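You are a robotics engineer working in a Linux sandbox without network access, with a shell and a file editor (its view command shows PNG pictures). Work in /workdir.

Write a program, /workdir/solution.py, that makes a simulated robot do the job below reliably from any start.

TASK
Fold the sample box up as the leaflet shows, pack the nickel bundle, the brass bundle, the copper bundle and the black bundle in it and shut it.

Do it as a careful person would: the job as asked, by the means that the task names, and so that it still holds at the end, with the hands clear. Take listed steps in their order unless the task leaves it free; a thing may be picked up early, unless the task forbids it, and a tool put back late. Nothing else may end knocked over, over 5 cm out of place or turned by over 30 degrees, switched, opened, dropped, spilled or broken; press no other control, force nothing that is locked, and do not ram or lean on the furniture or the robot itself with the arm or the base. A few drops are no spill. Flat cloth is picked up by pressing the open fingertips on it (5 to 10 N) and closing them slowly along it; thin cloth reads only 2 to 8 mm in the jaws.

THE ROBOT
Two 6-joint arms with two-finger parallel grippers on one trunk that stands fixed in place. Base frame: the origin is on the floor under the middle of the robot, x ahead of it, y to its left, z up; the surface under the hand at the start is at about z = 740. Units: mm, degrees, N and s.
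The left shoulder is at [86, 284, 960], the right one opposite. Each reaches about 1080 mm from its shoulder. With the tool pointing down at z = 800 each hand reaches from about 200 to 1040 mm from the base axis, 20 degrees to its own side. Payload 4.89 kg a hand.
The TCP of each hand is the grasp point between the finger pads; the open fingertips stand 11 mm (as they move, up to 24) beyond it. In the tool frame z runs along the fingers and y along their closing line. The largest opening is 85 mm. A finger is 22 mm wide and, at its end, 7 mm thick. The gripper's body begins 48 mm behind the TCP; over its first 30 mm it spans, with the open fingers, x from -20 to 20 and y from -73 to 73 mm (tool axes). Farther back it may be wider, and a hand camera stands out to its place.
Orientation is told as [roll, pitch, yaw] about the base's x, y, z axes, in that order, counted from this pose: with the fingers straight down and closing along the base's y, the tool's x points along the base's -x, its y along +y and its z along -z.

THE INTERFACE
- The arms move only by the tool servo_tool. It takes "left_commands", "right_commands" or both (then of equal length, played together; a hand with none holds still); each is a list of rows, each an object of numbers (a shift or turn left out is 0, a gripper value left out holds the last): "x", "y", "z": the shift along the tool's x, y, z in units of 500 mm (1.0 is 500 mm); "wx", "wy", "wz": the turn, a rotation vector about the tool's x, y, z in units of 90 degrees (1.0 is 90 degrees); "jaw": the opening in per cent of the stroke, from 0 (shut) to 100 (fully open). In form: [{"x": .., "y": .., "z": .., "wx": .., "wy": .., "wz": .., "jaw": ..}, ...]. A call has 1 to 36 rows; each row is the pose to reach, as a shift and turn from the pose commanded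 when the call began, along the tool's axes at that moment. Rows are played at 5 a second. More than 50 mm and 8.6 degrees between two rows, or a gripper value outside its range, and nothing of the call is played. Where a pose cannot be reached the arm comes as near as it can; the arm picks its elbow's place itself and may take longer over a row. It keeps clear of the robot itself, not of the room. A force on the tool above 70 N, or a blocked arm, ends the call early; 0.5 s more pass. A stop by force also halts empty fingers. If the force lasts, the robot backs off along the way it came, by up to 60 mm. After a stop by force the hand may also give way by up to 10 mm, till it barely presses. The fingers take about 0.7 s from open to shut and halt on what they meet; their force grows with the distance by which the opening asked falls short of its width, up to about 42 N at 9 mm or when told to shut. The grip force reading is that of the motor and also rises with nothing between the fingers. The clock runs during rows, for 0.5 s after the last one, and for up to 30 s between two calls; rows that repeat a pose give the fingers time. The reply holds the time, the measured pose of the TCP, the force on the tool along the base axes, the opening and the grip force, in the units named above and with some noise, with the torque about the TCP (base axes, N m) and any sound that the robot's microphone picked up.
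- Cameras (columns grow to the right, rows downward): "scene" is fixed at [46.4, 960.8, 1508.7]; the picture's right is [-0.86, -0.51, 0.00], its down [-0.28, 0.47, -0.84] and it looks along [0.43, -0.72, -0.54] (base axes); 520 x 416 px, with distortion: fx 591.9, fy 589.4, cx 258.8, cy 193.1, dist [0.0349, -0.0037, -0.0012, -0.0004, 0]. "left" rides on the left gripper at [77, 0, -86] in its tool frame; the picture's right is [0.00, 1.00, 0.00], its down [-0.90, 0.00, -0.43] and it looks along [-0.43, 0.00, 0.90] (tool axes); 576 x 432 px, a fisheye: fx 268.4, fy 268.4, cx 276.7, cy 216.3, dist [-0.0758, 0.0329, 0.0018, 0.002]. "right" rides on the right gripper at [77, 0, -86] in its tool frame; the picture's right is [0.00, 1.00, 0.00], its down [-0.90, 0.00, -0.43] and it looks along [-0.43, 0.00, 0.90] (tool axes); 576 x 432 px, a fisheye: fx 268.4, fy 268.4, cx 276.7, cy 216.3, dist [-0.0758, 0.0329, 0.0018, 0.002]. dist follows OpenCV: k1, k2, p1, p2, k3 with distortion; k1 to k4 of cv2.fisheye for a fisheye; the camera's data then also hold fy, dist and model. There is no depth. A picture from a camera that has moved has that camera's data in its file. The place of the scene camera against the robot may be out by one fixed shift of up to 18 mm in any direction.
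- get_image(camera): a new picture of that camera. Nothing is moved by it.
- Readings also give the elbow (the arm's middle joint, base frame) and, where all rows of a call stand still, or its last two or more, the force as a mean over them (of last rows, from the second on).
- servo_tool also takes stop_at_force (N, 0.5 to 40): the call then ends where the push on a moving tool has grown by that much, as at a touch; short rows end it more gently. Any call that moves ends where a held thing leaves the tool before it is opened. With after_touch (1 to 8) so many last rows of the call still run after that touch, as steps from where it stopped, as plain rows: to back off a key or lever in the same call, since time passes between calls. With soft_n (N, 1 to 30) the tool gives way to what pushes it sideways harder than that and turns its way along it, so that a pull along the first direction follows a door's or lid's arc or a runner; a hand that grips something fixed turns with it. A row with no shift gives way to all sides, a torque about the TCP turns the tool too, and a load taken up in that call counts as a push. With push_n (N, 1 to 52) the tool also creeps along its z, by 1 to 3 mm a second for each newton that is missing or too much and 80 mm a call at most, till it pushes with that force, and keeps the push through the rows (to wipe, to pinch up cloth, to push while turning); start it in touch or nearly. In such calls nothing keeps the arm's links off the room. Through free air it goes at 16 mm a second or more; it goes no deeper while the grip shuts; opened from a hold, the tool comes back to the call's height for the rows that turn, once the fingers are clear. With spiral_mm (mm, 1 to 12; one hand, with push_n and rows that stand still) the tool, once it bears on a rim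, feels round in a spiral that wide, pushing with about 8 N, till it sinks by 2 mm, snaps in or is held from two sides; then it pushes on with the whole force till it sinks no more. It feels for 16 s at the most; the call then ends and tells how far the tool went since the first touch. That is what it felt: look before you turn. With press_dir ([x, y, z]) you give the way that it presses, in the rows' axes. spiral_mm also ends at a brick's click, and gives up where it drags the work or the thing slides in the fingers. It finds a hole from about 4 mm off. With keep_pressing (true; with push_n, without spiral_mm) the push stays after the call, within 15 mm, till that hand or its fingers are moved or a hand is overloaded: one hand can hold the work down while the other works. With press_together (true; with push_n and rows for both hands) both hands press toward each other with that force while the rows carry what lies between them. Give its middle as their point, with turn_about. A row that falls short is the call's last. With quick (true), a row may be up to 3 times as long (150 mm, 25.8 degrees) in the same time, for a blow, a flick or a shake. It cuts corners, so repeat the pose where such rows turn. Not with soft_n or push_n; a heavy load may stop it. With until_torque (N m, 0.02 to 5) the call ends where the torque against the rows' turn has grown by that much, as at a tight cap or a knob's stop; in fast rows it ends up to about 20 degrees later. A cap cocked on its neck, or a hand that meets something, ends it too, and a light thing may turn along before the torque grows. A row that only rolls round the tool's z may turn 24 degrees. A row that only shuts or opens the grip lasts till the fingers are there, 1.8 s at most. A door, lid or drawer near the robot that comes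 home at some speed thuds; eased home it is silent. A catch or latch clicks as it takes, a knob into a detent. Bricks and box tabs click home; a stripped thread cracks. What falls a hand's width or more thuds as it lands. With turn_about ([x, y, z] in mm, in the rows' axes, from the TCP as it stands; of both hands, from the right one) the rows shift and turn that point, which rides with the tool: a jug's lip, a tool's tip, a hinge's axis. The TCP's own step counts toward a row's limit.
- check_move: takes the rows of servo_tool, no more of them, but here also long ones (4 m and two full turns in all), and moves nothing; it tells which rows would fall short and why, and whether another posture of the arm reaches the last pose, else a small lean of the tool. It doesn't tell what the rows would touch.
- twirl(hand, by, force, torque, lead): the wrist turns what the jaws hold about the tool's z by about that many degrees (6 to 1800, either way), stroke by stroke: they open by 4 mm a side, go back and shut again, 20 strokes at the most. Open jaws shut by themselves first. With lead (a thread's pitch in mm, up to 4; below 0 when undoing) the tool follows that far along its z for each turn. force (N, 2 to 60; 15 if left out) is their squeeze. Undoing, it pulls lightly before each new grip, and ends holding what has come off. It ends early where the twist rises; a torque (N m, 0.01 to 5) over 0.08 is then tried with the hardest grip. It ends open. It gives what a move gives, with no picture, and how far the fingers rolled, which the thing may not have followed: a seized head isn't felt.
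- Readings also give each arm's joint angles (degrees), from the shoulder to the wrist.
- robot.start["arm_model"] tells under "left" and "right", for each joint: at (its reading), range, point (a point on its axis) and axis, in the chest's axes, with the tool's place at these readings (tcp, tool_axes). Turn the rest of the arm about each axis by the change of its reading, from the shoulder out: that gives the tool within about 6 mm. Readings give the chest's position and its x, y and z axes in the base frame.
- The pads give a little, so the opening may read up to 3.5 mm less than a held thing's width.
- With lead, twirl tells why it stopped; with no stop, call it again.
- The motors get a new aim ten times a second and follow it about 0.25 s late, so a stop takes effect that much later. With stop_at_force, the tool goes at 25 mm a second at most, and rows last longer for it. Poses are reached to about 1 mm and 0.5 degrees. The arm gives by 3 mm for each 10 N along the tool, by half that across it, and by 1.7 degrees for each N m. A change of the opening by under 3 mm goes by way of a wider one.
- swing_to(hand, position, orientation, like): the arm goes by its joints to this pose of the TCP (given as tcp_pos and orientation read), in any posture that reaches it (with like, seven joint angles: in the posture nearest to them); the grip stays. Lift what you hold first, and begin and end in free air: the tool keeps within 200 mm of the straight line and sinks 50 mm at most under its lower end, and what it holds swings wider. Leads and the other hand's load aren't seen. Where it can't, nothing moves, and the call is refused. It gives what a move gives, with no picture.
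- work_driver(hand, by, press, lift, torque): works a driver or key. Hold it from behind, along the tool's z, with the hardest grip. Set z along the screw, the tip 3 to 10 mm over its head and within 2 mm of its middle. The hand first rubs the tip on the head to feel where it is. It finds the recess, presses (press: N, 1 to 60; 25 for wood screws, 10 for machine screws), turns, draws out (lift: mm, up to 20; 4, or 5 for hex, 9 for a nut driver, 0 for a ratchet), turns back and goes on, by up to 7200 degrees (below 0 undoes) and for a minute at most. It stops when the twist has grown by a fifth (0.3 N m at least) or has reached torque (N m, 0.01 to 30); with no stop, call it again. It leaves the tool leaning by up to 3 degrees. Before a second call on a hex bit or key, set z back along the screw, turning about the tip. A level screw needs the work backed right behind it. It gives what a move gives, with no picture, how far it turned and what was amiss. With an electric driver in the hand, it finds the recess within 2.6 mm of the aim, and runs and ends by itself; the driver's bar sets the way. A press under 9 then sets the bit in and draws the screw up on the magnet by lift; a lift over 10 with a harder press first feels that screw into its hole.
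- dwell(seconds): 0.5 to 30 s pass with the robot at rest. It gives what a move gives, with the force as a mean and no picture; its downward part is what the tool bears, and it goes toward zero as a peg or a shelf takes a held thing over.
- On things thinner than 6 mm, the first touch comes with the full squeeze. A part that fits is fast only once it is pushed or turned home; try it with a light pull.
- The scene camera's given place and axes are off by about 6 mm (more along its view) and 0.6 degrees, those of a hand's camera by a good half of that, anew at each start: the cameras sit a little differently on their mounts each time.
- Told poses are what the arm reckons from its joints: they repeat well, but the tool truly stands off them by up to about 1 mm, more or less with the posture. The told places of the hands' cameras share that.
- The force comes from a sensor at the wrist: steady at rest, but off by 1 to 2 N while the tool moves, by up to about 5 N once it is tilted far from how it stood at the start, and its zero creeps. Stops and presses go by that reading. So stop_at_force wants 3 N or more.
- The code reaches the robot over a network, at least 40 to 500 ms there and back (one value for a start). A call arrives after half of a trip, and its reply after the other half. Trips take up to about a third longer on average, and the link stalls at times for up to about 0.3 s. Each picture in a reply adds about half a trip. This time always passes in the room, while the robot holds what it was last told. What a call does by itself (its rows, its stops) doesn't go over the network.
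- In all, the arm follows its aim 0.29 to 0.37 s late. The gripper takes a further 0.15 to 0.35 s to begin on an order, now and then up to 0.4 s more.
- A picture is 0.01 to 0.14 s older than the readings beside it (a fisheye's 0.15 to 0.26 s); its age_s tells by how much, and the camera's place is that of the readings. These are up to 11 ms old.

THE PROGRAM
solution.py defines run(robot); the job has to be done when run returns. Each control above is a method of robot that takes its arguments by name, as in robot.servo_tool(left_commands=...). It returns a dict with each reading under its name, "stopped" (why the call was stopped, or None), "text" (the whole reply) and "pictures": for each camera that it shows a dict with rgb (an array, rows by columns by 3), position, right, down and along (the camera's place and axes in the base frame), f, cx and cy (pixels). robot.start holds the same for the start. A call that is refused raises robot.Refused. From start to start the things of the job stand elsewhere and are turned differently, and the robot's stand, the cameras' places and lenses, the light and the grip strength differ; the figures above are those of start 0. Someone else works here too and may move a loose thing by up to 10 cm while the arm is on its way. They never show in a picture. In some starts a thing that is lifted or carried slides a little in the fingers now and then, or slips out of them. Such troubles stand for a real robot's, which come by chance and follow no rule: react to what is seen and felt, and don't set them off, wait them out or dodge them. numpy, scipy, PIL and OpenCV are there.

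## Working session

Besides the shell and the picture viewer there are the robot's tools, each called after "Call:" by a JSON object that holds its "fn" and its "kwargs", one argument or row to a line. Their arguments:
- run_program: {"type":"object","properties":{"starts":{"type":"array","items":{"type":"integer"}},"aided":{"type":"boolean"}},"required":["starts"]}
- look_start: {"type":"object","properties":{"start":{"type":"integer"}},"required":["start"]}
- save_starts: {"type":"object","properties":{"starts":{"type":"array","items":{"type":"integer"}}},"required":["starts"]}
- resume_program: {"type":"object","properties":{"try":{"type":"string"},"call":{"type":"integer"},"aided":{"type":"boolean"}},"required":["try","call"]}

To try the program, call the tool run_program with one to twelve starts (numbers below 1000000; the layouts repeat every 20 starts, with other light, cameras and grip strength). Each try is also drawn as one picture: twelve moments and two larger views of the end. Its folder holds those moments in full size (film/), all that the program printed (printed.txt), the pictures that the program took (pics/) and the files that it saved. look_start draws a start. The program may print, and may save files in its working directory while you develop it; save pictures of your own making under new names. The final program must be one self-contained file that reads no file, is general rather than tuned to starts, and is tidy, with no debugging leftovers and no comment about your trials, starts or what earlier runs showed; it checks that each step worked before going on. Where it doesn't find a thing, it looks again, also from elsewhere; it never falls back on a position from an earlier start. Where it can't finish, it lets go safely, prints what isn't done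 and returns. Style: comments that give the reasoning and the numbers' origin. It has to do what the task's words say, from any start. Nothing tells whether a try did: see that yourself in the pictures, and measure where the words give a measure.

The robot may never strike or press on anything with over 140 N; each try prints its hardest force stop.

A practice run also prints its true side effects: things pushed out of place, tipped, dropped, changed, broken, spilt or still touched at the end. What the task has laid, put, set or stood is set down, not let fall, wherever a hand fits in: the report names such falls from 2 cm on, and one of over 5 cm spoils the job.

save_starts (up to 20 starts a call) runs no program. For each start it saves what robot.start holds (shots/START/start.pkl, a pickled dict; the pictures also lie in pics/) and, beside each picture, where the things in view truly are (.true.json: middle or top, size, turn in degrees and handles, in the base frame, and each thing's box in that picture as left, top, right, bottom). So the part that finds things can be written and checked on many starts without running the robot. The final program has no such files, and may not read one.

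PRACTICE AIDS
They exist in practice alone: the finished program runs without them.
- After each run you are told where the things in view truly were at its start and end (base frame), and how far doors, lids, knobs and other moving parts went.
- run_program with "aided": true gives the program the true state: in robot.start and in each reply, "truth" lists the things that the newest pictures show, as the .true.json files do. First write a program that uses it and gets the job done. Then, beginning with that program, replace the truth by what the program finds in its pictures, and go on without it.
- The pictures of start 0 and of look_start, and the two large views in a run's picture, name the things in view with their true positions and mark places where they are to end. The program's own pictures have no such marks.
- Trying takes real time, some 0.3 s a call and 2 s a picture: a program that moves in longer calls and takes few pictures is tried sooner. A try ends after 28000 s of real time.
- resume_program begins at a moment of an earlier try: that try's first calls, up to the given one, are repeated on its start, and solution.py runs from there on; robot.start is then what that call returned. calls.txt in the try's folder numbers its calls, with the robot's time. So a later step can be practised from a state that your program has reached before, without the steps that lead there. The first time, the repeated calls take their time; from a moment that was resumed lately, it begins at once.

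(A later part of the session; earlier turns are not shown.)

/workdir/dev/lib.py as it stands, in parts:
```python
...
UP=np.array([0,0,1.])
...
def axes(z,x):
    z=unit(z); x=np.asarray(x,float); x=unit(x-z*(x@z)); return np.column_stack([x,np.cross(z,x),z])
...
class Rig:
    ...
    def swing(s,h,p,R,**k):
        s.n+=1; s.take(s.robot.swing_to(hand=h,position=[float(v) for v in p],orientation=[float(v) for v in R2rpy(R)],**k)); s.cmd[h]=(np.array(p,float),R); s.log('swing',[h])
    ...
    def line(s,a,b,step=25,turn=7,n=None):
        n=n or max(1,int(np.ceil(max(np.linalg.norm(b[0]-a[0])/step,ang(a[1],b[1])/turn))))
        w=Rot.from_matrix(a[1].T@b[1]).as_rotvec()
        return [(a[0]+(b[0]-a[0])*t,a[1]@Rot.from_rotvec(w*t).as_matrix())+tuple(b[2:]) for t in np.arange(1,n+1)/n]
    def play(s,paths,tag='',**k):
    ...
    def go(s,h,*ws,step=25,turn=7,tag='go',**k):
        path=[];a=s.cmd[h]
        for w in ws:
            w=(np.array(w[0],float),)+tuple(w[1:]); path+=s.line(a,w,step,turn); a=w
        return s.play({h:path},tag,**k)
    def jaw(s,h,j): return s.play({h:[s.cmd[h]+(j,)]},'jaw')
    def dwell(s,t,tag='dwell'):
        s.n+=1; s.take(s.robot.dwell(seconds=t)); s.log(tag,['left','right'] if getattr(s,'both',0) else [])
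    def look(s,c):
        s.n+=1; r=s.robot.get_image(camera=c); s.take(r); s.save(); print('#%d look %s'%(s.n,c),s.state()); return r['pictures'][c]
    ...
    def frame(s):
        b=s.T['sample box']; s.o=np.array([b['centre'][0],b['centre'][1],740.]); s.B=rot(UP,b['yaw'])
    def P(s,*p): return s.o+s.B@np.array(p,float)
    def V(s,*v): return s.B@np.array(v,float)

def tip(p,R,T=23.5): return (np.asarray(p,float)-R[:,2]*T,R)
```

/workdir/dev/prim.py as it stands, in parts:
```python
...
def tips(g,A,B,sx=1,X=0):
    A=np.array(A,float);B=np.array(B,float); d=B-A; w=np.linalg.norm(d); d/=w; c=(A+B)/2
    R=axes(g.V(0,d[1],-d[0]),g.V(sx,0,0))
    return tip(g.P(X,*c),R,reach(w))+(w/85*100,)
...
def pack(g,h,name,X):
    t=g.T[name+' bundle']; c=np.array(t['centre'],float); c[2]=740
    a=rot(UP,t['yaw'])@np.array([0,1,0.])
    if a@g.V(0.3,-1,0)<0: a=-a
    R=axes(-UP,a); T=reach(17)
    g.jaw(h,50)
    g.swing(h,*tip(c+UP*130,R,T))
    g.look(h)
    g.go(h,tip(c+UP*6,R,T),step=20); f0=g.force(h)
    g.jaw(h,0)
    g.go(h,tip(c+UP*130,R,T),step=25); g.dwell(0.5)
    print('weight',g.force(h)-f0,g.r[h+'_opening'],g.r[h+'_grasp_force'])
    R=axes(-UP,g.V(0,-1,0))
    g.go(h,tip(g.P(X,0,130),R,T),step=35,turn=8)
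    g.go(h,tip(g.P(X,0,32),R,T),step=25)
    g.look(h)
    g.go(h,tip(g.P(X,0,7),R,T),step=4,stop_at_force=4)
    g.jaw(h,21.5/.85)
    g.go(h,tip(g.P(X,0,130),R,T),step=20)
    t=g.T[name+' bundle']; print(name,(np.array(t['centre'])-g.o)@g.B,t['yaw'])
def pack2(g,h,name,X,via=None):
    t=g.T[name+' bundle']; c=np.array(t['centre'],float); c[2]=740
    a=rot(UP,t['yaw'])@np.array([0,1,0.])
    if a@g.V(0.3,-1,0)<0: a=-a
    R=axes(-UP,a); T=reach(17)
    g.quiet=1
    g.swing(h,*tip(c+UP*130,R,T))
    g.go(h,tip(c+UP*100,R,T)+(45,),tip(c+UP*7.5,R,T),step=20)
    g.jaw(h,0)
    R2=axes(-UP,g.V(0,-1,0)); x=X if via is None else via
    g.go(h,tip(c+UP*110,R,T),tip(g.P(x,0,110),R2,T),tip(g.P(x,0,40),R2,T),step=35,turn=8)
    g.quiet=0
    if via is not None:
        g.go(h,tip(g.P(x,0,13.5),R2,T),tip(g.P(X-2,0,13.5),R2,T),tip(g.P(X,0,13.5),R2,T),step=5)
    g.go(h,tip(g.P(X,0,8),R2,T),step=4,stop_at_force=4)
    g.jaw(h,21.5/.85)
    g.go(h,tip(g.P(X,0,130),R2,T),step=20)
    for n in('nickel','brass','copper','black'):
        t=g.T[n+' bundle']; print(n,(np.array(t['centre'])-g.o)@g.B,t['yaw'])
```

```bash
cd /workdir; ./L | grep -v '^[a-z]* \[-[12][0-9][0-9]'
```

```text
/workdir/runs/027_start14/
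edge z 0.6 f 16.7 at -1.5 cmd -7.0 1
#176 382s/106 lift | R e(-0.3,4.0,3.4) F(4.8,15.3,13.2) j0 | LS=88 RS=88 LBE=89 RBE=87 WT=79 IW=100 LW=102 RW=102 FLAP=55 box=398,61,742,y-179,t0  
#177 387s/114 push | R e(-0.4,0.9,0.0) F(1.4,4.4,1.0) j0 | FLAP=90  
#178 390s/119 over | R e(-0.3,1.4,-0.5) F(-0.1,4.6,-1.5) j0 | FLAP=99  
#179 391s/121 dwell |   
#180 394s/126 rel | R e(-0.1,0.3,-0.4) F(-0.1,-0.1,-0.5) j0 | FLAP=54 box=398,60,742,y-179,t0  
#181 395s/129 unpin | L e(0.2,-0.2,-15.2) F(-0.1,-0.8,0.4) j0 | box=398,61,742,y-179,t0  
#182 397s/130 unpin | L e(0.4,0.6,0.5) F(-0.0,-0.3,0.2) j0 |   
#185 402s/137 press | L e(-0.7,0.0,0.5) F(6.6,-1.9,35.3) j0 | FW=89 box=398,61,741,y-179,t0  
#198 435s/195 raise | R e(-0.3,0.6,-0.1) F(-1.3,3.6,0.3) j0 | RBE=90 BW=91 LID=24 LW=101 RW=101 box=399,60,741,y-179,t0  
#199 440s/205 dwell | box=400,60,741,y-179,t0  
#200 443s/212 rel | R e(-0.1,0.0,-0.3) F(-1.5,1.5,0.0) j0 | RBE=88 LID=10  
#201 445s/215 go | R e(0.8,-0.3,-0.1) F(-1.3,1.1,-0.1) j0 | BW=46  
#202 446s/217 unpin | L e(0.6,-0.2,-12.4) F(-0.3,-0.9,0.5) j0 | box=399,61,741,y-179,t0  
#203 448s/219 unpin | L e(0.4,-0.4,0.6) F(-0.6,-0.9,0.7) j0 |   
#208 460s/233 go | L e(-0.7,-0.3,2.7) F(0.5,-0.0,-1.1) j17 |  STOP in row 8 (left hand): the force on the tool changed by as much 
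#209 461s/236 jaw | L e(-0.1,0.0,0.2) F(0.5,0.5,0.2) j22 |   
#210 463s/238 go | L e(0.5,-0.0,-0.5) F(-0.3,0.1,-0.3) j22 |   
nickel [-45.   -0.2  12. ] -179.0
#215 476s/256 go | L e(-0.2,-0.4,0.1) F(0.3,0.3,-2.1) j17 |   
#216 478s/259 go | L e(-0.0,-0.7,3.2) F(0.4,-0.0,-1.0) j17 |  STOP in row 2 (left hand): the force on the tool changed by as much 
#217 479s/261 jaw | L e(0.0,0.0,0.2) F(0.1,-0.5,0.5) j22 |   
#218 482s/263 go | L e(0.9,-0.1,-0.2) F(0.0,0.1,0.0) j22 |   
nickel [-54.   -1.1  12. ] -175.0
brass [-20.    0.3  12. ] -179.0
#223 495s/286 go | L e(0.5,-0.3,5.2) F(-0.4,0.0,-2.0) j17 | BW=34 LW=102 box=379,81,741,y161,t0 STOP in row 8 (left hand): the force on the tool changed by as much 
#224 497s/288 jaw | L e(-0.1,0.0,0.1) F(0.3,-0.0,0.6) j22 |   
#225 499s/290 go | L e(0.3,-0.5,-0.1) F(0.3,0.2,0.0) j22 |   
nickel [-31.   -2.5  12. ] 165.0
brass [ -0.2 -13.   12. ] 162.0
copper [44.  -1.8 12. ] -178.0
#230 511s/309 go | L e(0.5,-0.7,19.9) F(0.2,-0.4,-1.4) j17 |  STOP in row 5 (left hand): the force on the tool changed by as much 
#231 513s/312 jaw | L e(-0.1,0.0,0.2) F(0.1,-0.0,0.1) j22 |   
#232 515s/314 go | L e(0.5,-0.0,0.5) F(0.4,0.1,-0.5) j22 |   
nickel [-31.   -2.5  12. ] 166.0
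brass [ -0.2 -13.   12. ] 162.0
copper [44.  -1.8 12. ] -178.0
black [12.  -0.2 29. ] 1.0
#233 look left 
#234 517s/318 jaw | L e(0.5,0.2,0.5) F(0.5,0.1,-0.2) j0 |   
```

```bash
cd /workdir/dev; python3 - <<'EOF'
s=open('prim.py').read()
s=s.replace("""    g.swing(h,*tip(c+UP*130,R,T))
    g.go(h,tip(c+UP*100,R,T)+(45,)""","""    p,Q=g.cmd[h]
    g.go(h,(np.r_[p[:2],990],Q),tip(c+UP*220,R,T),tip(c+UP*100,R,T)+(45,)""").replace("tip(c+UP*7.5,R,T),step=20)","tip(c+UP*7.5,R,T),step=35)")
s=s.replace("tip(c+UP*110,R,T),tip(g.P(x,0,110),R2,T)","tip(c+UP*220,R,T),tip(g.P(x,-10,220),R2,T)")
s+='''
def span(g,th,la,d,w=75,gap=0,back=None):
    e=lambda a:np.array([np.cos(np.radians(a)),np.sin(np.radians(a))])
    B=np.array([69,1.5])+43*e(th)+d*e(th+la)+(1.5+gap)*e(th+la-90)
    if back is None: back=55
    if back<70: A=B+w*e(-back)
    else: A=np.array([back,B[1]-np.sqrt(w*w-(back-B[0])**2)])
    return tips(g,B,A)
'''
open('prim.py','w').write(s)
EOF
cat > e17.py <<'EOF'
def run(robot):
    g=Rig(robot); g.frame(); h='right'
    for n,X,via in(('copper',44,None),('black',12,None)):
        pack2(g,'left',n,X,via)
    g.look('left'); g.frame()
    g.jaw('left',0)
    RF=axes(g.V(0,0.18,-1),g.V(0,-1,0))
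    F=lambda y,z:tip(g.P(0,y-10.8,z-2),RF)
    g.go('left',F(-125,150),F(-125,70),step=30)
    g.jaw(h,75/.85)
    g.swing(h,*span(g,42,8,95,gap=25)[:2])
    g.go(h,span(g,46,10,95),span(g,70,12,95),span(g,88,20,95,back=52),span(g,89,40,90,back=45),step=10,tag='40')
    g.go(h,span(g,89,55,70,back=42),span(g,89,65,62,back=71),step=6,tag='65')
    g.look('left'); g.look('right')
    g.both=1
    g.go('left',F(-88,70),step=6)
    for y,z,la in ((-80,67,64),(-74,63,63),(-68,58,62),(-62,54,62),(-56.5,51.5,64)):
        g.play({'left':g.line(g.cmd['left'],F(y,z),n=2),h:g.line(g.cmd[h],span(g,89,la,62,back=71),n=2)},'t%d'%y)
    g.look('right')
    for la in (69,73,76,79):
        g.go(h,span(g,89,la,62,back=71),step=2,tag='%d'%la)
    g.go('left',F(-80,53),F(-120,100),step=8)
    g.both=0
    for la in (84,90,95,100):
        g.go(h,span(g,89,la,62,back=71),step=2,tag='%d'%la)
    g.dwell(8)
    p,R=g.cmd[h]; g.go(h,(p+UP*10+g.V(0,10,0),R),step=3,tag='up'); g.go(h,(p+UP*100+g.V(0,40,0),R),step=20,tag='up')
    g.dwell(10)
    g.look('scene'); g.look('left'); g.look('right')
EOF
./mk -r 027 218 prim.py e17.py
```

```text
(no output)
```

Call:
{"fn": "resume_program", "kwargs": {
  "try": "runs/027_start14",
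  "call": 218,
  "aided": true
}}

```text
start 14: the program ran to its end; ended at 585 s after 44 calls; force stops 0; side effects: sample box lid is still touched; picture: runs/028_start14/film.png
truly, at the start (base frame, mm): sample box middle [409.0, 65.0, 741.0], turned -180.0 degrees; nickel bundle middle [597.0, 134.0, 749.0], turned 169.0 degrees; sample box inside top [409.0, 64.0, 743.0], turned -180.0 degrees; brass bundle middle [594.0, -41.0, 749.0], turned 129.0 degrees; copper bundle middle [669.0, -220.0, 749.0], turned 159.0 degrees; black bundle middle [597.0, -122.0, 749.0], turned 66.0 degrees; sample box left front ear middle [507.0, 158.0, 741.0], turned to -0.0 degrees (shut 90.0, open 0.0); box leaflet middle [825.0, -53.0, 873.0], turned -85.0 degrees; green tray middle [710.0, -510.0, 755.0], turned -90.0 degrees; sample box inner wall middle [409.0, 205.0, 741.0], turned to 0.0 degrees (shut 90.0, open 0.0); sample box left lid wing middle [497.0, -114.0, 741.0], turned to 0.0 degrees (shut 90.0, open 0.0); sample box left side middle [507.0, 65.0, 741.0], turned to 0.0 degrees (shut 90.0, open 0.0); sample box wall top middle [409.0, 181.0, 741.0], turned to -0.0 degrees (shut 90.0, open 0.0); sample box front wall middle [409.0, 156.0, 741.0], turned to -0.0 degrees (shut 90.0, open 0.0); sample box lid flap middle [409.0, -192.0, 741.0], turned to 0.0 degrees (shut 90.0, open 0.0); sample box left back ear middle [507.0, -25.0, 741.0], turned to 0.0 degrees (shut 90.0, open 0.0)
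truly, at the end (base frame, mm): sample box middle [400.0, 56.0, 741.0], turned -179.0 degrees; nickel bundle middle [454.0, 64.0, 752.0], turned -178.0 degrees; sample box inside top [400.0, 54.0, 743.0], turned -179.0 degrees; brass bundle middle [424.0, 62.0, 752.0], turned -178.0 degrees; copper bundle middle [352.0, 61.0, 752.0], turned 179.0 degrees; black bundle middle [388.0, 62.0, 752.0], turned 1.0 degrees; sample box lid middle [402.0, -6.0, 835.0], turned to 58.7 degrees (shut 90.0, open 0.0); sample box wall top middle [399.0, 122.0, 785.0], turned to 78.9 degrees (shut 90.0, open 0.0); sample box front wall middle [399.0, 125.0, 763.0], turned to 89.4 degrees (shut 90.0, open 0.0); sample box inner wall middle [399.0, 118.0, 764.0], turned to 100.0 degrees (shut 90.0, open 0.0); sample box lid flap middle [401.0, 32.0, 906.0], turned to 5.8 degrees (shut 90.0, open 0.0); sample box right front ear middle [349.0, 120.0, 763.0], turned to 89.5 degrees (shut 90.0, open 0.0); sample box right lid wing middle [332.0, 7.0, 830.0], turned to 100.6 degrees (shut 90.0, open 0.0); sample box back wall middle [402.0, -25.0, 760.0], turned to 58.6 degrees (shut 90.0, open 0.0); sample box right back ear middle [349.0, -12.0, 763.0], turned to 87.7 degrees (shut 90.0, open 0.0); sample box right side middle [323.0, 54.0, 763.0], turned to 89.1 degrees (shut 90.0, open 0.0)
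truly, parts that move: sample box left front ear turns from 90 (shut) to 0 (open) degrees: -0 at the start, -0 to -0 on the way, -0 at the end; sample box inner wall turns from 90 (shut) to 0 (open) degrees: 0 at the start, 0 to 100 on the way, 100 at the end; sample box left lid wing turns from 90 (shut) to 0 (open) degrees: 0 at the start, 0 to 102.7 on the way, 100.6 at the end; sample box left side turns from 90 (shut) to 0 (open) degrees: 0 at the start, 0 to 88.6 on the way, 88.5 at the end; sample box wall top turns from 90 (shut) to 0 (open) degrees: -0 at the start, -0 to 79.3 on the way, 78.9 at the end; sample box front wall turns from 90 (shut) to 0 (open) degrees: -0 at the start, -0 to 89.4 on the way, 89.4 at the end; sample box lid flap turns from 90 (shut) to 0 (open) degrees: 0 at the start, -41.4 to 98.7 on the way, 5.8 at the end; sample box left back ear turns from 90 (shut) to 0 (open) degrees: 0 at the start, 0 to 90.1 on the way, 90.1 at the end
```

```bash
cd /workdir; ./L | grep -v '^[a-z]* \[-[12][0-9][0-9]'; ./M
```

```text
/workdir/runs/028_start14/
#222 497s/260 go | L e(-0.6,0.7,1.7) F(0.4,0.2,-1.0) j18 | LS=88 RS=88 LBE=89 RBE=88 FW=89 WT=79 IW=100 BW=46 LID=10 LW=101 RW=101 box=399,61,741,y-179,t0 STOP in row 8 (left hand): the force on the tool changed by as much 
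#223 499s/263 jaw | L e(0.0,0.1,-0.2) F(0.0,0.1,0.2) j22 |   
#224 501s/266 go | L e(-0.2,0.6,0.2) F(0.1,-0.3,0.6) j22 | FLAP=54  
nickel [-55.  -0.  12.] -178.0
brass [-21.    0.4  12. ] -179.0
copper [44.   1.2 12. ] -179.0
#228 516s/291 go | L e(-0.3,0.1,3.2) F(0.3,-0.2,-1.8) j17 |  STOP in row 8 (left hand): the force on the tool changed by as much 
#229 517s/294 jaw | L e(0.0,0.0,0.1) F(0.9,0.4,0.2) j22 |   
#230 519s/296 go | L e(0.9,-0.6,-0.1) F(0.6,-0.1,0.1) j22 |   
nickel [-55.  -0.  12.] -178.0
brass [-25.    0.4  12. ] -178.0
copper [48.   1.2 12. ] 179.0
black [12.  -0.2 12. ] 1.0
#231 look left 
#232 521s/301 jaw | L e(0.9,-0.5,-0.3) F(0.8,-0.2,0.5) j0 |   
#233 524s/305 go | L e(0.7,-0.7,-0.5) F(-0.6,-0.1,0.5) j0 |   
#234 526s/307 jaw | R e(-0.2,-0.3,-0.7) F(-1.4,1.7,-0.4) j75 |   
#235 530s/312 swing | R e(0.4,0.3,-0.2) F(-2.5,3.2,-0.2) j75 |   
#236 535s/322 40 | R e(-0.1,0.6,0.4) F(-2.2,3.7,1.6) j76 | LBE=90 RBE=90 BW=91 LID=38  
#237 537s/328 65 | R e(0.1,0.0,0.4) F(-2.5,2.1,2.7) j76 | LID=62  
#238 look left 
#239 look right 
#240 540s/338 go | L e(1.0,-0.5,-0.3) F(0.2,-0.4,-0.2) j0 | R e(0.1,0.0,0.4) F(-1.9,2.5,2.2) j76 | RFE=90  
#241 541s/341 t-80 | L e(0.8,-0.1,-0.6) F(-0.2,-0.7,0.3) j0 | R e(0.1,-0.1,0.2) F(-2.2,2.9,1.0) j76 | LID=61  
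#242 543s/344 t-74 | L e(0.6,0.0,-0.2) F(0.2,0.1,0.2) j0 | R e(0.3,-0.0,0.3) F(-1.8,3.0,0.9) j76 | LID=60  
#243 544s/347 t-68 | L e(0.6,-0.2,-0.5) F(-0.0,-0.1,0.2) j0 | R e(0.3,0.1,0.0) F(-1.2,2.5,0.9) j76 | BW=90 LID=59 FLAP=55  
#244 545s/350 t-62 | L e(1.2,-0.9,-0.6) F(-0.4,-2.9,0.3) j0 | R e(0.3,0.6,0.9) F(-0.8,5.0,2.6) j76 | LID=58 FLAP=69  
#245 546s/353 t-56 | L e(0.8,-1.4,-1.2) F(0.0,-5.0,0.6) j0 | R e(0.3,0.8,2.7) F(-0.9,6.6,6.7) j76 | FLAP=79  
#246 look right 
#247 548s/358 69 | L e(0.9,-2.2,-2.3) F(-0.4,-7.1,0.4) j0 | R e(0.0,1.2,6.0) F(0.3,8.4,14.7) j78 | RBE=89 BW=89 LID=61 FLAP=76  
#248 549s/362 73 | L e(1.1,-3.1,-2.6) F(-1.2,-9.8,0.1) j0 | R e(-0.1,2.0,7.9) F(3.1,10.2,19.2) j80 | BW=83 LID=68 FLAP=66  
#249 551s/365 76 | L e(1.1,-3.5,-2.9) F(-1.3,-11.8,-1.4) j0 | R e(-0.2,1.3,10.0) F(3.2,10.7,24.4) j81 | LID=69 FLAP=65  
#250 552s/370 79 | L e(1.1,-4.2,-3.5) F(-1.7,-14.9,-2.5) j0 | R e(-0.3,2.0,12.3) F(1.5,12.7,29.5) j80 | FLAP=63 box=399,60,741,y-179,t0  
#251 554s/375 go | L e(1.2,37.0,-46.1) F(-0.3,0.2,0.9) j0 | R e(0.2,2.1,3.4) F(-1.8,1.5,1.1) j75 | BW=87 LID=76 FLAP=21 box=399,62,741,y-179,t0 STOP in row 5 (right hand): the held thing left the tool; the comma 
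#252 556s/378 84 | R e(0.4,0.8,4.6) F(-0.7,4.1,3.8) j76 | BW=86 LID=81 FLAP=-5 box=400,62,741,y-179,t0  
#253 557s/382 90 | R e(-0.1,0.4,4.7) F(-0.2,1.4,4.5) j76 | LID=86 FLAP=-25  
#254 559s/385 95 | R e(0.1,0.1,5.3) F(-0.3,1.4,5.2) j76 | RS=89 BW=87 LID=90 FLAP=-35  
#255 560s/389 100 | R e(-0.2,-0.0,6.9) F(0.1,0.7,11.5) j78 | RBE=90 LID=93 FLAP=-41 box=400,61,741,y-179,t0  
#256 569s/407 dwell | RBE=89  
#257 571s/412 up | R e(-0.4,0.2,3.0) F(-1.6,1.9,-0.1) j75 | LID=89 FLAP=-15 box=400,56,741,y-179,t0  
#258 573s/417 up | R e(-0.2,1.4,2.8) F(-1.5,1.4,-0.3) j75 | BW=86 LID=84 FLAP=7  
#259 583s/437 dwell | RBE=88 BW=59 LID=59 FLAP=6  
#260 look scene 
#261 look left 
#262 look right 
285_left.png
292_left.png
293_right.png
301_right.png
316_scene.png
317_left.png
318_right.png
```

```bash
cd /workdir/dev; cat > e18.py <<'EOF'
def run(robot):
    g=Rig(robot); g.frame(); h='right'
    RF=axes(g.V(0,0.18,-1),g.V(0,-1,0))
    F=lambda y,z:tip(g.P(0,y-10.8,z-2),RF)
    g.go(h,span(g,89,72,62,back=71),step=3,tag='72')
    g.both=1
    g.go('left',F(-90,60),step=6)
    for y,z,la in ((-82,59,72),(-76,56,71),(-69,52.5,70),(-62,50.5,69),(-55.5,50.5,69)):
        g.play({'left':g.line(g.cmd['left'],F(y,z),n=2),h:g.line(g.cmd[h],span(g,89,la,62,back=71),n=2)},'t%d'%y)
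    g.look('right')
    for la in (73,77,80):
        g.go(h,span(g,89,la,62,back=71),step=2,tag='%d'%la)
    g.go('left',F(-80,53),F(-120,100),step=8)
    g.both=0
    for la in (84,90,95,100):
        g.go(h,span(g,89,la,62,back=71),step=2,tag='%d'%la)
    g.dwell(8)
    p,R=g.cmd[h]; g.go(h,(p+UP*10+g.V(0,10,0),R),step=3,tag='up'); g.go(h,(p+UP*100+g.V(0,40,0),R),step=20,tag='up')
    g.dwell(10)
    g.look('scene'); g.look('left'); g.look('right')
EOF
./mk -r 028 237 prim.py e18.py
```

```text
(no output)
```

Call:
{"fn": "resume_program", "kwargs": {
  "try": "runs/028_start14",
  "call": 237,
  "aided": true
}}

```text
start 14: the program ran to its end; ended at 585 s after 23 calls; force stops 0; side effects: none; picture: runs/029_start14/film.png
truly, at the start (base frame, mm): sample box middle [409.0, 65.0, 741.0], turned -180.0 degrees; nickel bundle middle [597.0, 134.0, 749.0], turned 169.0 degrees; sample box inside top [409.0, 64.0, 743.0], turned -180.0 degrees; brass bundle middle [594.0, -41.0, 749.0], turned 129.0 degrees; copper bundle middle [669.0, -220.0, 749.0], turned 159.0 degrees; black bundle middle [597.0, -122.0, 749.0], turned 66.0 degrees; sample box left front ear middle [507.0, 158.0, 741.0], turned to -0.0 degrees (shut 90.0, open 0.0); box leaflet middle [825.0, -53.0, 873.0], turned -85.0 degrees; green tray middle [710.0, -510.0, 755.0], turned -90.0 degrees; sample box inner wall middle [409.0, 205.0, 741.0], turned to 0.0 degrees (shut 90.0, open 0.0); sample box left lid wing middle [497.0, -114.0, 741.0], turned to 0.0 degrees (shut 90.0, open 0.0); sample box left side middle [507.0, 65.0, 741.0], turned to 0.0 degrees (shut 90.0, open 0.0); sample box wall top middle [409.0, 181.0, 741.0], turned to -0.0 degrees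 (shut 90.0, open 0.0); sample box front wall middle [409.0, 156.0, 741.0], turned to -0.0 degrees (shut 90.0, open 0.0); sample box lid flap middle [409.0, -192.0, 741.0], turned to 0.0 degrees (shut 90.0, open 0.0); sample box left back ear middle [507.0, -25.0, 741.0], turned to 0.0 degrees (shut 90.0, open 0.0)
truly, at the end (base frame, mm): sample box middle [399.0, 60.0, 741.0], turned -179.0 degrees; sample box inside top [399.0, 59.0, 743.0], turned -179.0 degrees; sample box wall top middle [398.0, 126.0, 785.0], turned to 78.3 degrees (shut 90.0, open 0.0); sample box back wall middle [400.0, -9.0, 763.0], turned to 88.2 degrees (shut 90.0, open 0.0); sample box front wall middle [398.0, 130.0, 763.0], turned to 89.5 degrees (shut 90.0, open 0.0); sample box lid middle [399.0, 54.0, 782.0], turned to 93.9 degrees (shut 90.0, open 0.0); sample box right back ear middle [348.0, -6.0, 763.0], turned to 89.4 degrees (shut 90.0, open 0.0); sample box inner wall middle [398.0, 123.0, 765.0], turned to 100.7 degrees (shut 90.0, open 0.0); sample box lid flap middle [398.0, 119.0, 763.0], turned to 85.7 degrees (shut 90.0, open 0.0); sample box right front ear middle [348.0, 125.0, 763.0], turned to 89.6 degrees (shut 90.0, open 0.0); sample box right lid wing middle [330.0, 55.0, 766.0], turned to 101.4 degrees (shut 90.0, open 0.0); sample box right side middle [322.0, 59.0, 763.0], turned to 89.4 degrees (shut 90.0, open 0.0); sample box left side middle [476.0, 62.0, 763.0], turned to 89.4 degrees (shut 90.0, open 0.0); box leaflet middle [825.0, -53.0, 873.0], turned -85.0 degrees
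truly, parts that move: sample box left front ear turns from 90 (shut) to 0 (open) degrees: -0 at the start, -0 to -0 on the way, -0 at the end; sample box inner wall turns from 90 (shut) to 0 (open) degrees: 0 at the start, 0 to 100.7 on the way, 100.7 at the end; sample box left lid wing turns from 90 (shut) to 0 (open) degrees: 0 at the start, 0 to 101.4 on the way, 101.4 at the end; sample box left side turns from 90 (shut) to 0 (open) degrees: 0 at the start, 0 to 89.4 on the way, 89.4 at the end; sample box wall top turns from 90 (shut) to 0 (open) degrees: -0 at the start, -0 to 79.1 on the way, 78.3 at the end; sample box front wall turns from 90 (shut) to 0 (open) degrees: -0 at the start, -0 to 89.6 on the way, 89.5 at the end; sample box lid flap turns from 90 (shut) to 0 (open) degrees: 0 at the start, 0 to 104.7 on the way, 85.7 at the end; sample box left back ear turns from 90 (shut) to 0 (open) degrees: 0 at the start, 0 to 90.1 on the way, 89.4 at the end
```

```bash
cd /workdir; ./L ; ./M
```

```text
/workdir/runs/029_start14/
#238 538s/63 72 | R e(0.1,0.3,0.4) F(-2.3,2.3,2.3) j76 | LS=88 RS=88 LBE=90 RBE=90 WT=79 BW=91 LID=69 LW=101 RW=101 FLAP=54 box=399,61,741,y-179,t0  
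#239 541s/66 go | L e(0.5,-0.8,-1.9) F(0.7,-0.0,0.3) j0 | R e(0.1,0.4,0.7) F(-1.6,2.2,1.4) j76 | FW=89 IW=100  
#240 542s/67 t-82 | L e(0.6,-0.7,-1.8) F(-0.1,-0.5,0.3) j0 | R e(0.1,0.4,0.7) F(-1.7,2.5,1.5) j76 |   
#241 543s/69 t-76 | L e(0.4,-0.6,-2.0) F(-0.1,-0.7,0.1) j0 | R e(-0.0,0.4,0.2) F(-1.3,2.1,1.2) j76 | BW=90 LID=68 FLAP=55  
#242 544s/71 t-69 | L e(0.9,-1.0,-1.6) F(-0.3,-2.9,0.6) j0 | R e(-0.0,0.5,0.9) F(-0.6,4.2,3.0) j76 | LID=67 FLAP=70  
#243 546s/73 t-62 | L e(1.0,-0.1,-1.8) F(0.8,-3.3,0.5) j0 | R e(-0.3,0.5,1.3) F(-0.7,4.3,2.7) j76 | LID=66 FLAP=84  
#244 547s/75 t-55 | L e(0.8,-1.6,-1.8) F(-0.1,-5.0,0.2) j0 | R e(-0.1,0.8,2.0) F(-0.4,4.9,5.0) j76 | LBE=89 RBE=89 FW=90 BW=89 FLAP=92  
#245 look right RFE=90
#246 549s/79 73 | L e(0.9,-1.3,-1.8) F(0.0,-3.7,0.1) j0 | R e(-0.0,0.9,2.6) F(-0.1,5.3,6.9) j76 | LBE=90 RBE=90 BW=90 LID=68 FLAP=98  
#247 550s/82 77 | L e(1.0,-1.1,-1.7) F(0.1,-3.3,0.5) j0 | R e(-0.0,1.3,2.1) F(-1.1,4.9,5.1) j76 | BW=91 LID=71 FLAP=104  
#248 551s/84 80 | L e(0.9,-0.8,-1.7) F(-0.4,-3.5,0.7) j0 | R e(-0.1,0.8,1.5) F(-0.4,4.2,4.4) j76 | LID=75 FLAP=105  
#249 554s/89 go | L e(1.2,-0.3,-1.7) F(0.1,-0.5,0.5) j0 | R e(-0.2,0.5,0.8) F(-0.6,4.0,2.6) j76 | LID=76 FLAP=97  
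#250 556s/90 84 | R e(-0.1,0.4,0.9) F(-1.5,3.5,2.2) j76 | LID=80 FLAP=96  
#251 557s/93 90 | R e(-0.5,0.1,0.8) F(0.3,2.8,2.8) j76 | LS=89 RS=89 BW=90 LID=86 FLAP=93  
#252 559s/95 95 | R e(-0.3,0.2,1.3) F(-1.0,0.9,6.3) j76 | LID=90 FLAP=90  
#253 561s/98 100 | R e(-0.5,0.5,5.1) F(-1.6,3.6,14.3) j78 | WT=78 LID=92 FLAP=88  
#254 570s/111 dwell | BW=89 LID=93 FLAP=87  
#255 571s/114 up | R e(-0.1,-7.7,-3.0) F(-1.4,1.8,1.5) j86 | LBE=89 RBE=89 BW=88 LID=94 FLAP=86 box=399,60,741,y-179,t0 STOP in row 5 (right hand): the held thing left the tool; the comma 
#256 573s/116 up | R e(0.0,0.9,-1.0) F(-1.3,1.3,-0.3) j75 | IW=101  
#257 584s/124 dwell |   
#258 look scene 
#259 look left 
#260 look right 
301_right.png
315_scene.png
316_left.png
317_right.png
```

```bash
cd /workdir; ls; ls dev runs; cat dev/lib.py
```

```text
L
M
cam.py
dev
geo.py
lay.py
pics
runs
shots
solution.py
start0
tab.py
dev:
e1.py
e10.py
e11.py
e12.py
e13.py
e14.py
e15.py
e16.py
e17.py
e18.py
e2.py
e3.py
e4.py
e5.py
e6.py
e7.py
e8.py
e9.py
lib.py
mk
prim.py

runs:
002_start11
003_start11
004_start14
005_start14
006_start14
007_start14
008_start14
009_start14
010_start14
011_start14
012_start14
013_start14
014_start14
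015_start14
016_start14
017_start14
018_start14
019_start14
020_start14
021_start14
022_start14
023_start14
024_start14
025_start14
026_start14
027_start14
028_start14
029_start14
import numpy as np, json, pickle, time
T0=time.time()
from scipy.spatial.transform import Rotation as Rot
np.set_printoptions(precision=1,suppress=True,linewidth=200)
_LOG=open("log.txt","w")
def print(*a):
    _LOG.write(" ".join(map(str,a))+"\n"); _LOG.flush()
R0=np.diag([-1.,1.,-1.])
UP=np.array([0,0,1.])
def unit(v):
    v=np.asarray(v,float); return v/np.linalg.norm(v)
def rpy2R(o): return Rot.from_euler('xyz',o,degrees=True).as_matrix()@R0
def R2rpy(R): return Rot.from_matrix(R@R0).as_euler('xyz',degrees=True)
def rot(axis,deg): return Rot.from_rotvec(unit(axis)*np.radians(deg)).as_matrix()
def axes(z,x):
    z=unit(z); x=np.asarray(x,float); x=unit(x-z*(x@z)); return np.column_stack([x,np.cross(z,x),z])
def ang(A,B): return np.degrees(Rot.from_matrix(A.T@B).magnitude())
SHORT={'left side':'LS','right side':'RS','left front ear':'LFE','right front ear':'RFE','left back ear':'LBE','right back ear':'RBE','front wall':'FW','wall top':'WT','inner wall':'IW','back wall':'BW','lid':'LID','left lid wing':'LW','right lid wing':'RW','lid flap':'FLAP'}
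class Rig:
    def __init__(s,robot):
        s.robot=robot; s.r=robot.start; s.n=0; s.T={}; s.quiet=False
        s.cmd={}
        s.take(robot.start)
        for h in('left','right'): s.sync(h)
        s.hist={}
        if RESUME:
            s.hist=pickle.load(open(RESUME[0],'rb')); s.n=RESUME[1]; s.cmd,s.o,s.B=s.hist[s.n]
            s.hist={k:v for k,v in s.hist.items() if k<=s.n}
    def save(s):
        s.hist[s.n]=(dict(s.cmd),getattr(s,'o',None),getattr(s,'B',None)); pickle.dump(s.hist,open('state.pkl','wb'))
    def take(s,r):
        if 'time_s' in r: s.r=r
        s.new={}
        for t in r.get('truth',[]) or []: s.T[t['name']]=t; s.new[t['name']]=t
    def pose(s,h): return np.array(s.r[h+'_tcp_pos'],float),rpy2R(s.r[h+'_orientation'])
    def force(s,h): return np.array(s.r[h+'_contact_force'],float)
    def sync(s,h): s.cmd[h]=s.pose(h)
    def state(s):
        b=s.new.get('sample box')
        cur={v:round(s.new['sample box '+k]['now']) for k,v in SHORT.items() if 'sample box '+k in s.new}
        if b is not None: cur['box']='%d,%d,%d,y%.0f,t%.0f'%(*b['centre'],b['yaw'],b['tilt'])
        last=s.__dict__.setdefault('last',{})
        o=' '.join('%s=%s'%(k,v) for k,v in cur.items() if last.get(k,0)!=v); last.update(cur)
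        return o
    def log(s,tag,hs):
        s.save()
        if s.quiet: return
        o='#%d %.0fs/%.0f %s'%(s.n,s.r['time_s'],time.time()-T0,tag)
        for h in hs:
            p,R=s.pose(h); B=getattr(s,'B',np.eye(3)); f=lambda v:','.join('%.1f'%x for x in v); o+=' | %s e(%s) F(%s) j%.0f'%(h[0].upper(),f((p-s.cmd[h][0])@B),f(s.force(h)@B),s.r[h+'_opening'])
        print(o,'|',s.state(),('STOP '+str(s.r['stopped'])[8:70]) if s.r['stopped'] else '',' '.join(l for l in s.r['text'].split('\n') if 'sound' in l or 'hear' in l))
    def swing(s,h,p,R,**k):
        s.n+=1; s.take(s.robot.swing_to(hand=h,position=[float(v) for v in p],orientation=[float(v) for v in R2rpy(R)],**k)); s.cmd[h]=(np.array(p,float),R); s.log('swing',[h])
    def row(s,h,p,R,jaw=None):
        pc,Rc=s.cmd[h]; d=Rc.T@(p-pc)/500; w=Rot.from_matrix(Rc.T@R).as_rotvec()/(np.pi/2)
        r=dict(zip(('x','y','z','wx','wy','wz'),map(float,np.r_[d,w])))
        if jaw is not None: r['jaw']=float(jaw)
        return r
    def line(s,a,b,step=25,turn=7,n=None):
        n=n or max(1,int(np.ceil(max(np.linalg.norm(b[0]-a[0])/step,ang(a[1],b[1])/turn))))
        w=Rot.from_matrix(a[1].T@b[1]).as_rotvec()
        return [(a[0]+(b[0]-a[0])*t,a[1]@Rot.from_rotvec(w*t).as_matrix())+tuple(b[2:]) for t in np.arange(1,n+1)/n]
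    def play(s,paths,tag='',**k):
        n=max(map(len,paths.values())); paths={h:list(p)+[p[-1]]*(n-len(p)) for h,p in paths.items()}
        for i in range(0,n,36):
            s.n+=1
            s.take(s.robot.servo_tool(**{h+'_commands':[s.row(h,*w) for w in p[i:i+36]] for h,p in paths.items()},**k))
            for h,p in paths.items():
                s.cmd[h]=p[i:i+36][-1][:2]
            s.log(tag,['left','right'] if getattr(s,'both',0) else list(paths))
            if s.r['stopped']:
                for h in paths: s.sync(h)
                s.save()
                return False
        return True
    def go(s,h,*ws,step=25,turn=7,tag='go',**k):
        path=[];a=s.cmd[h]
        for w in ws:
            w=(np.array(w[0],float),)+tuple(w[1:]); path+=s.line(a,w,step,turn); a=w
        return s.play({h:path},tag,**k)
    def jaw(s,h,j): return s.play({h:[s.cmd[h]+(j,)]},'jaw')
    def dwell(s,t,tag='dwell'):
        s.n+=1; s.take(s.robot.dwell(seconds=t)); s.log(tag,['left','right'] if getattr(s,'both',0) else [])
    def look(s,c):
        s.n+=1; r=s.robot.get_image(camera=c); s.take(r); s.save(); print('#%d look %s'%(s.n,c),s.state()); return r['pictures'][c]
    def check(s,h,p,R):
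        s.n+=1; return s.robot.check_move(**{h+'_commands':[s.row(h,np.array(p,float),R)]})
    def frame(s):
        b=s.T['sample box']; s.o=np.array([b['centre'][0],b['centre'][1],740.]); s.B=rot(UP,b['yaw'])
    def P(s,*p): return s.o+s.B@np.array(p,float)
    def V(s,*v): return s.B@np.array(v,float)

def tip(p,R,T=23.5): return (np.asarray(p,float)-R[:,2]*T,R)
```

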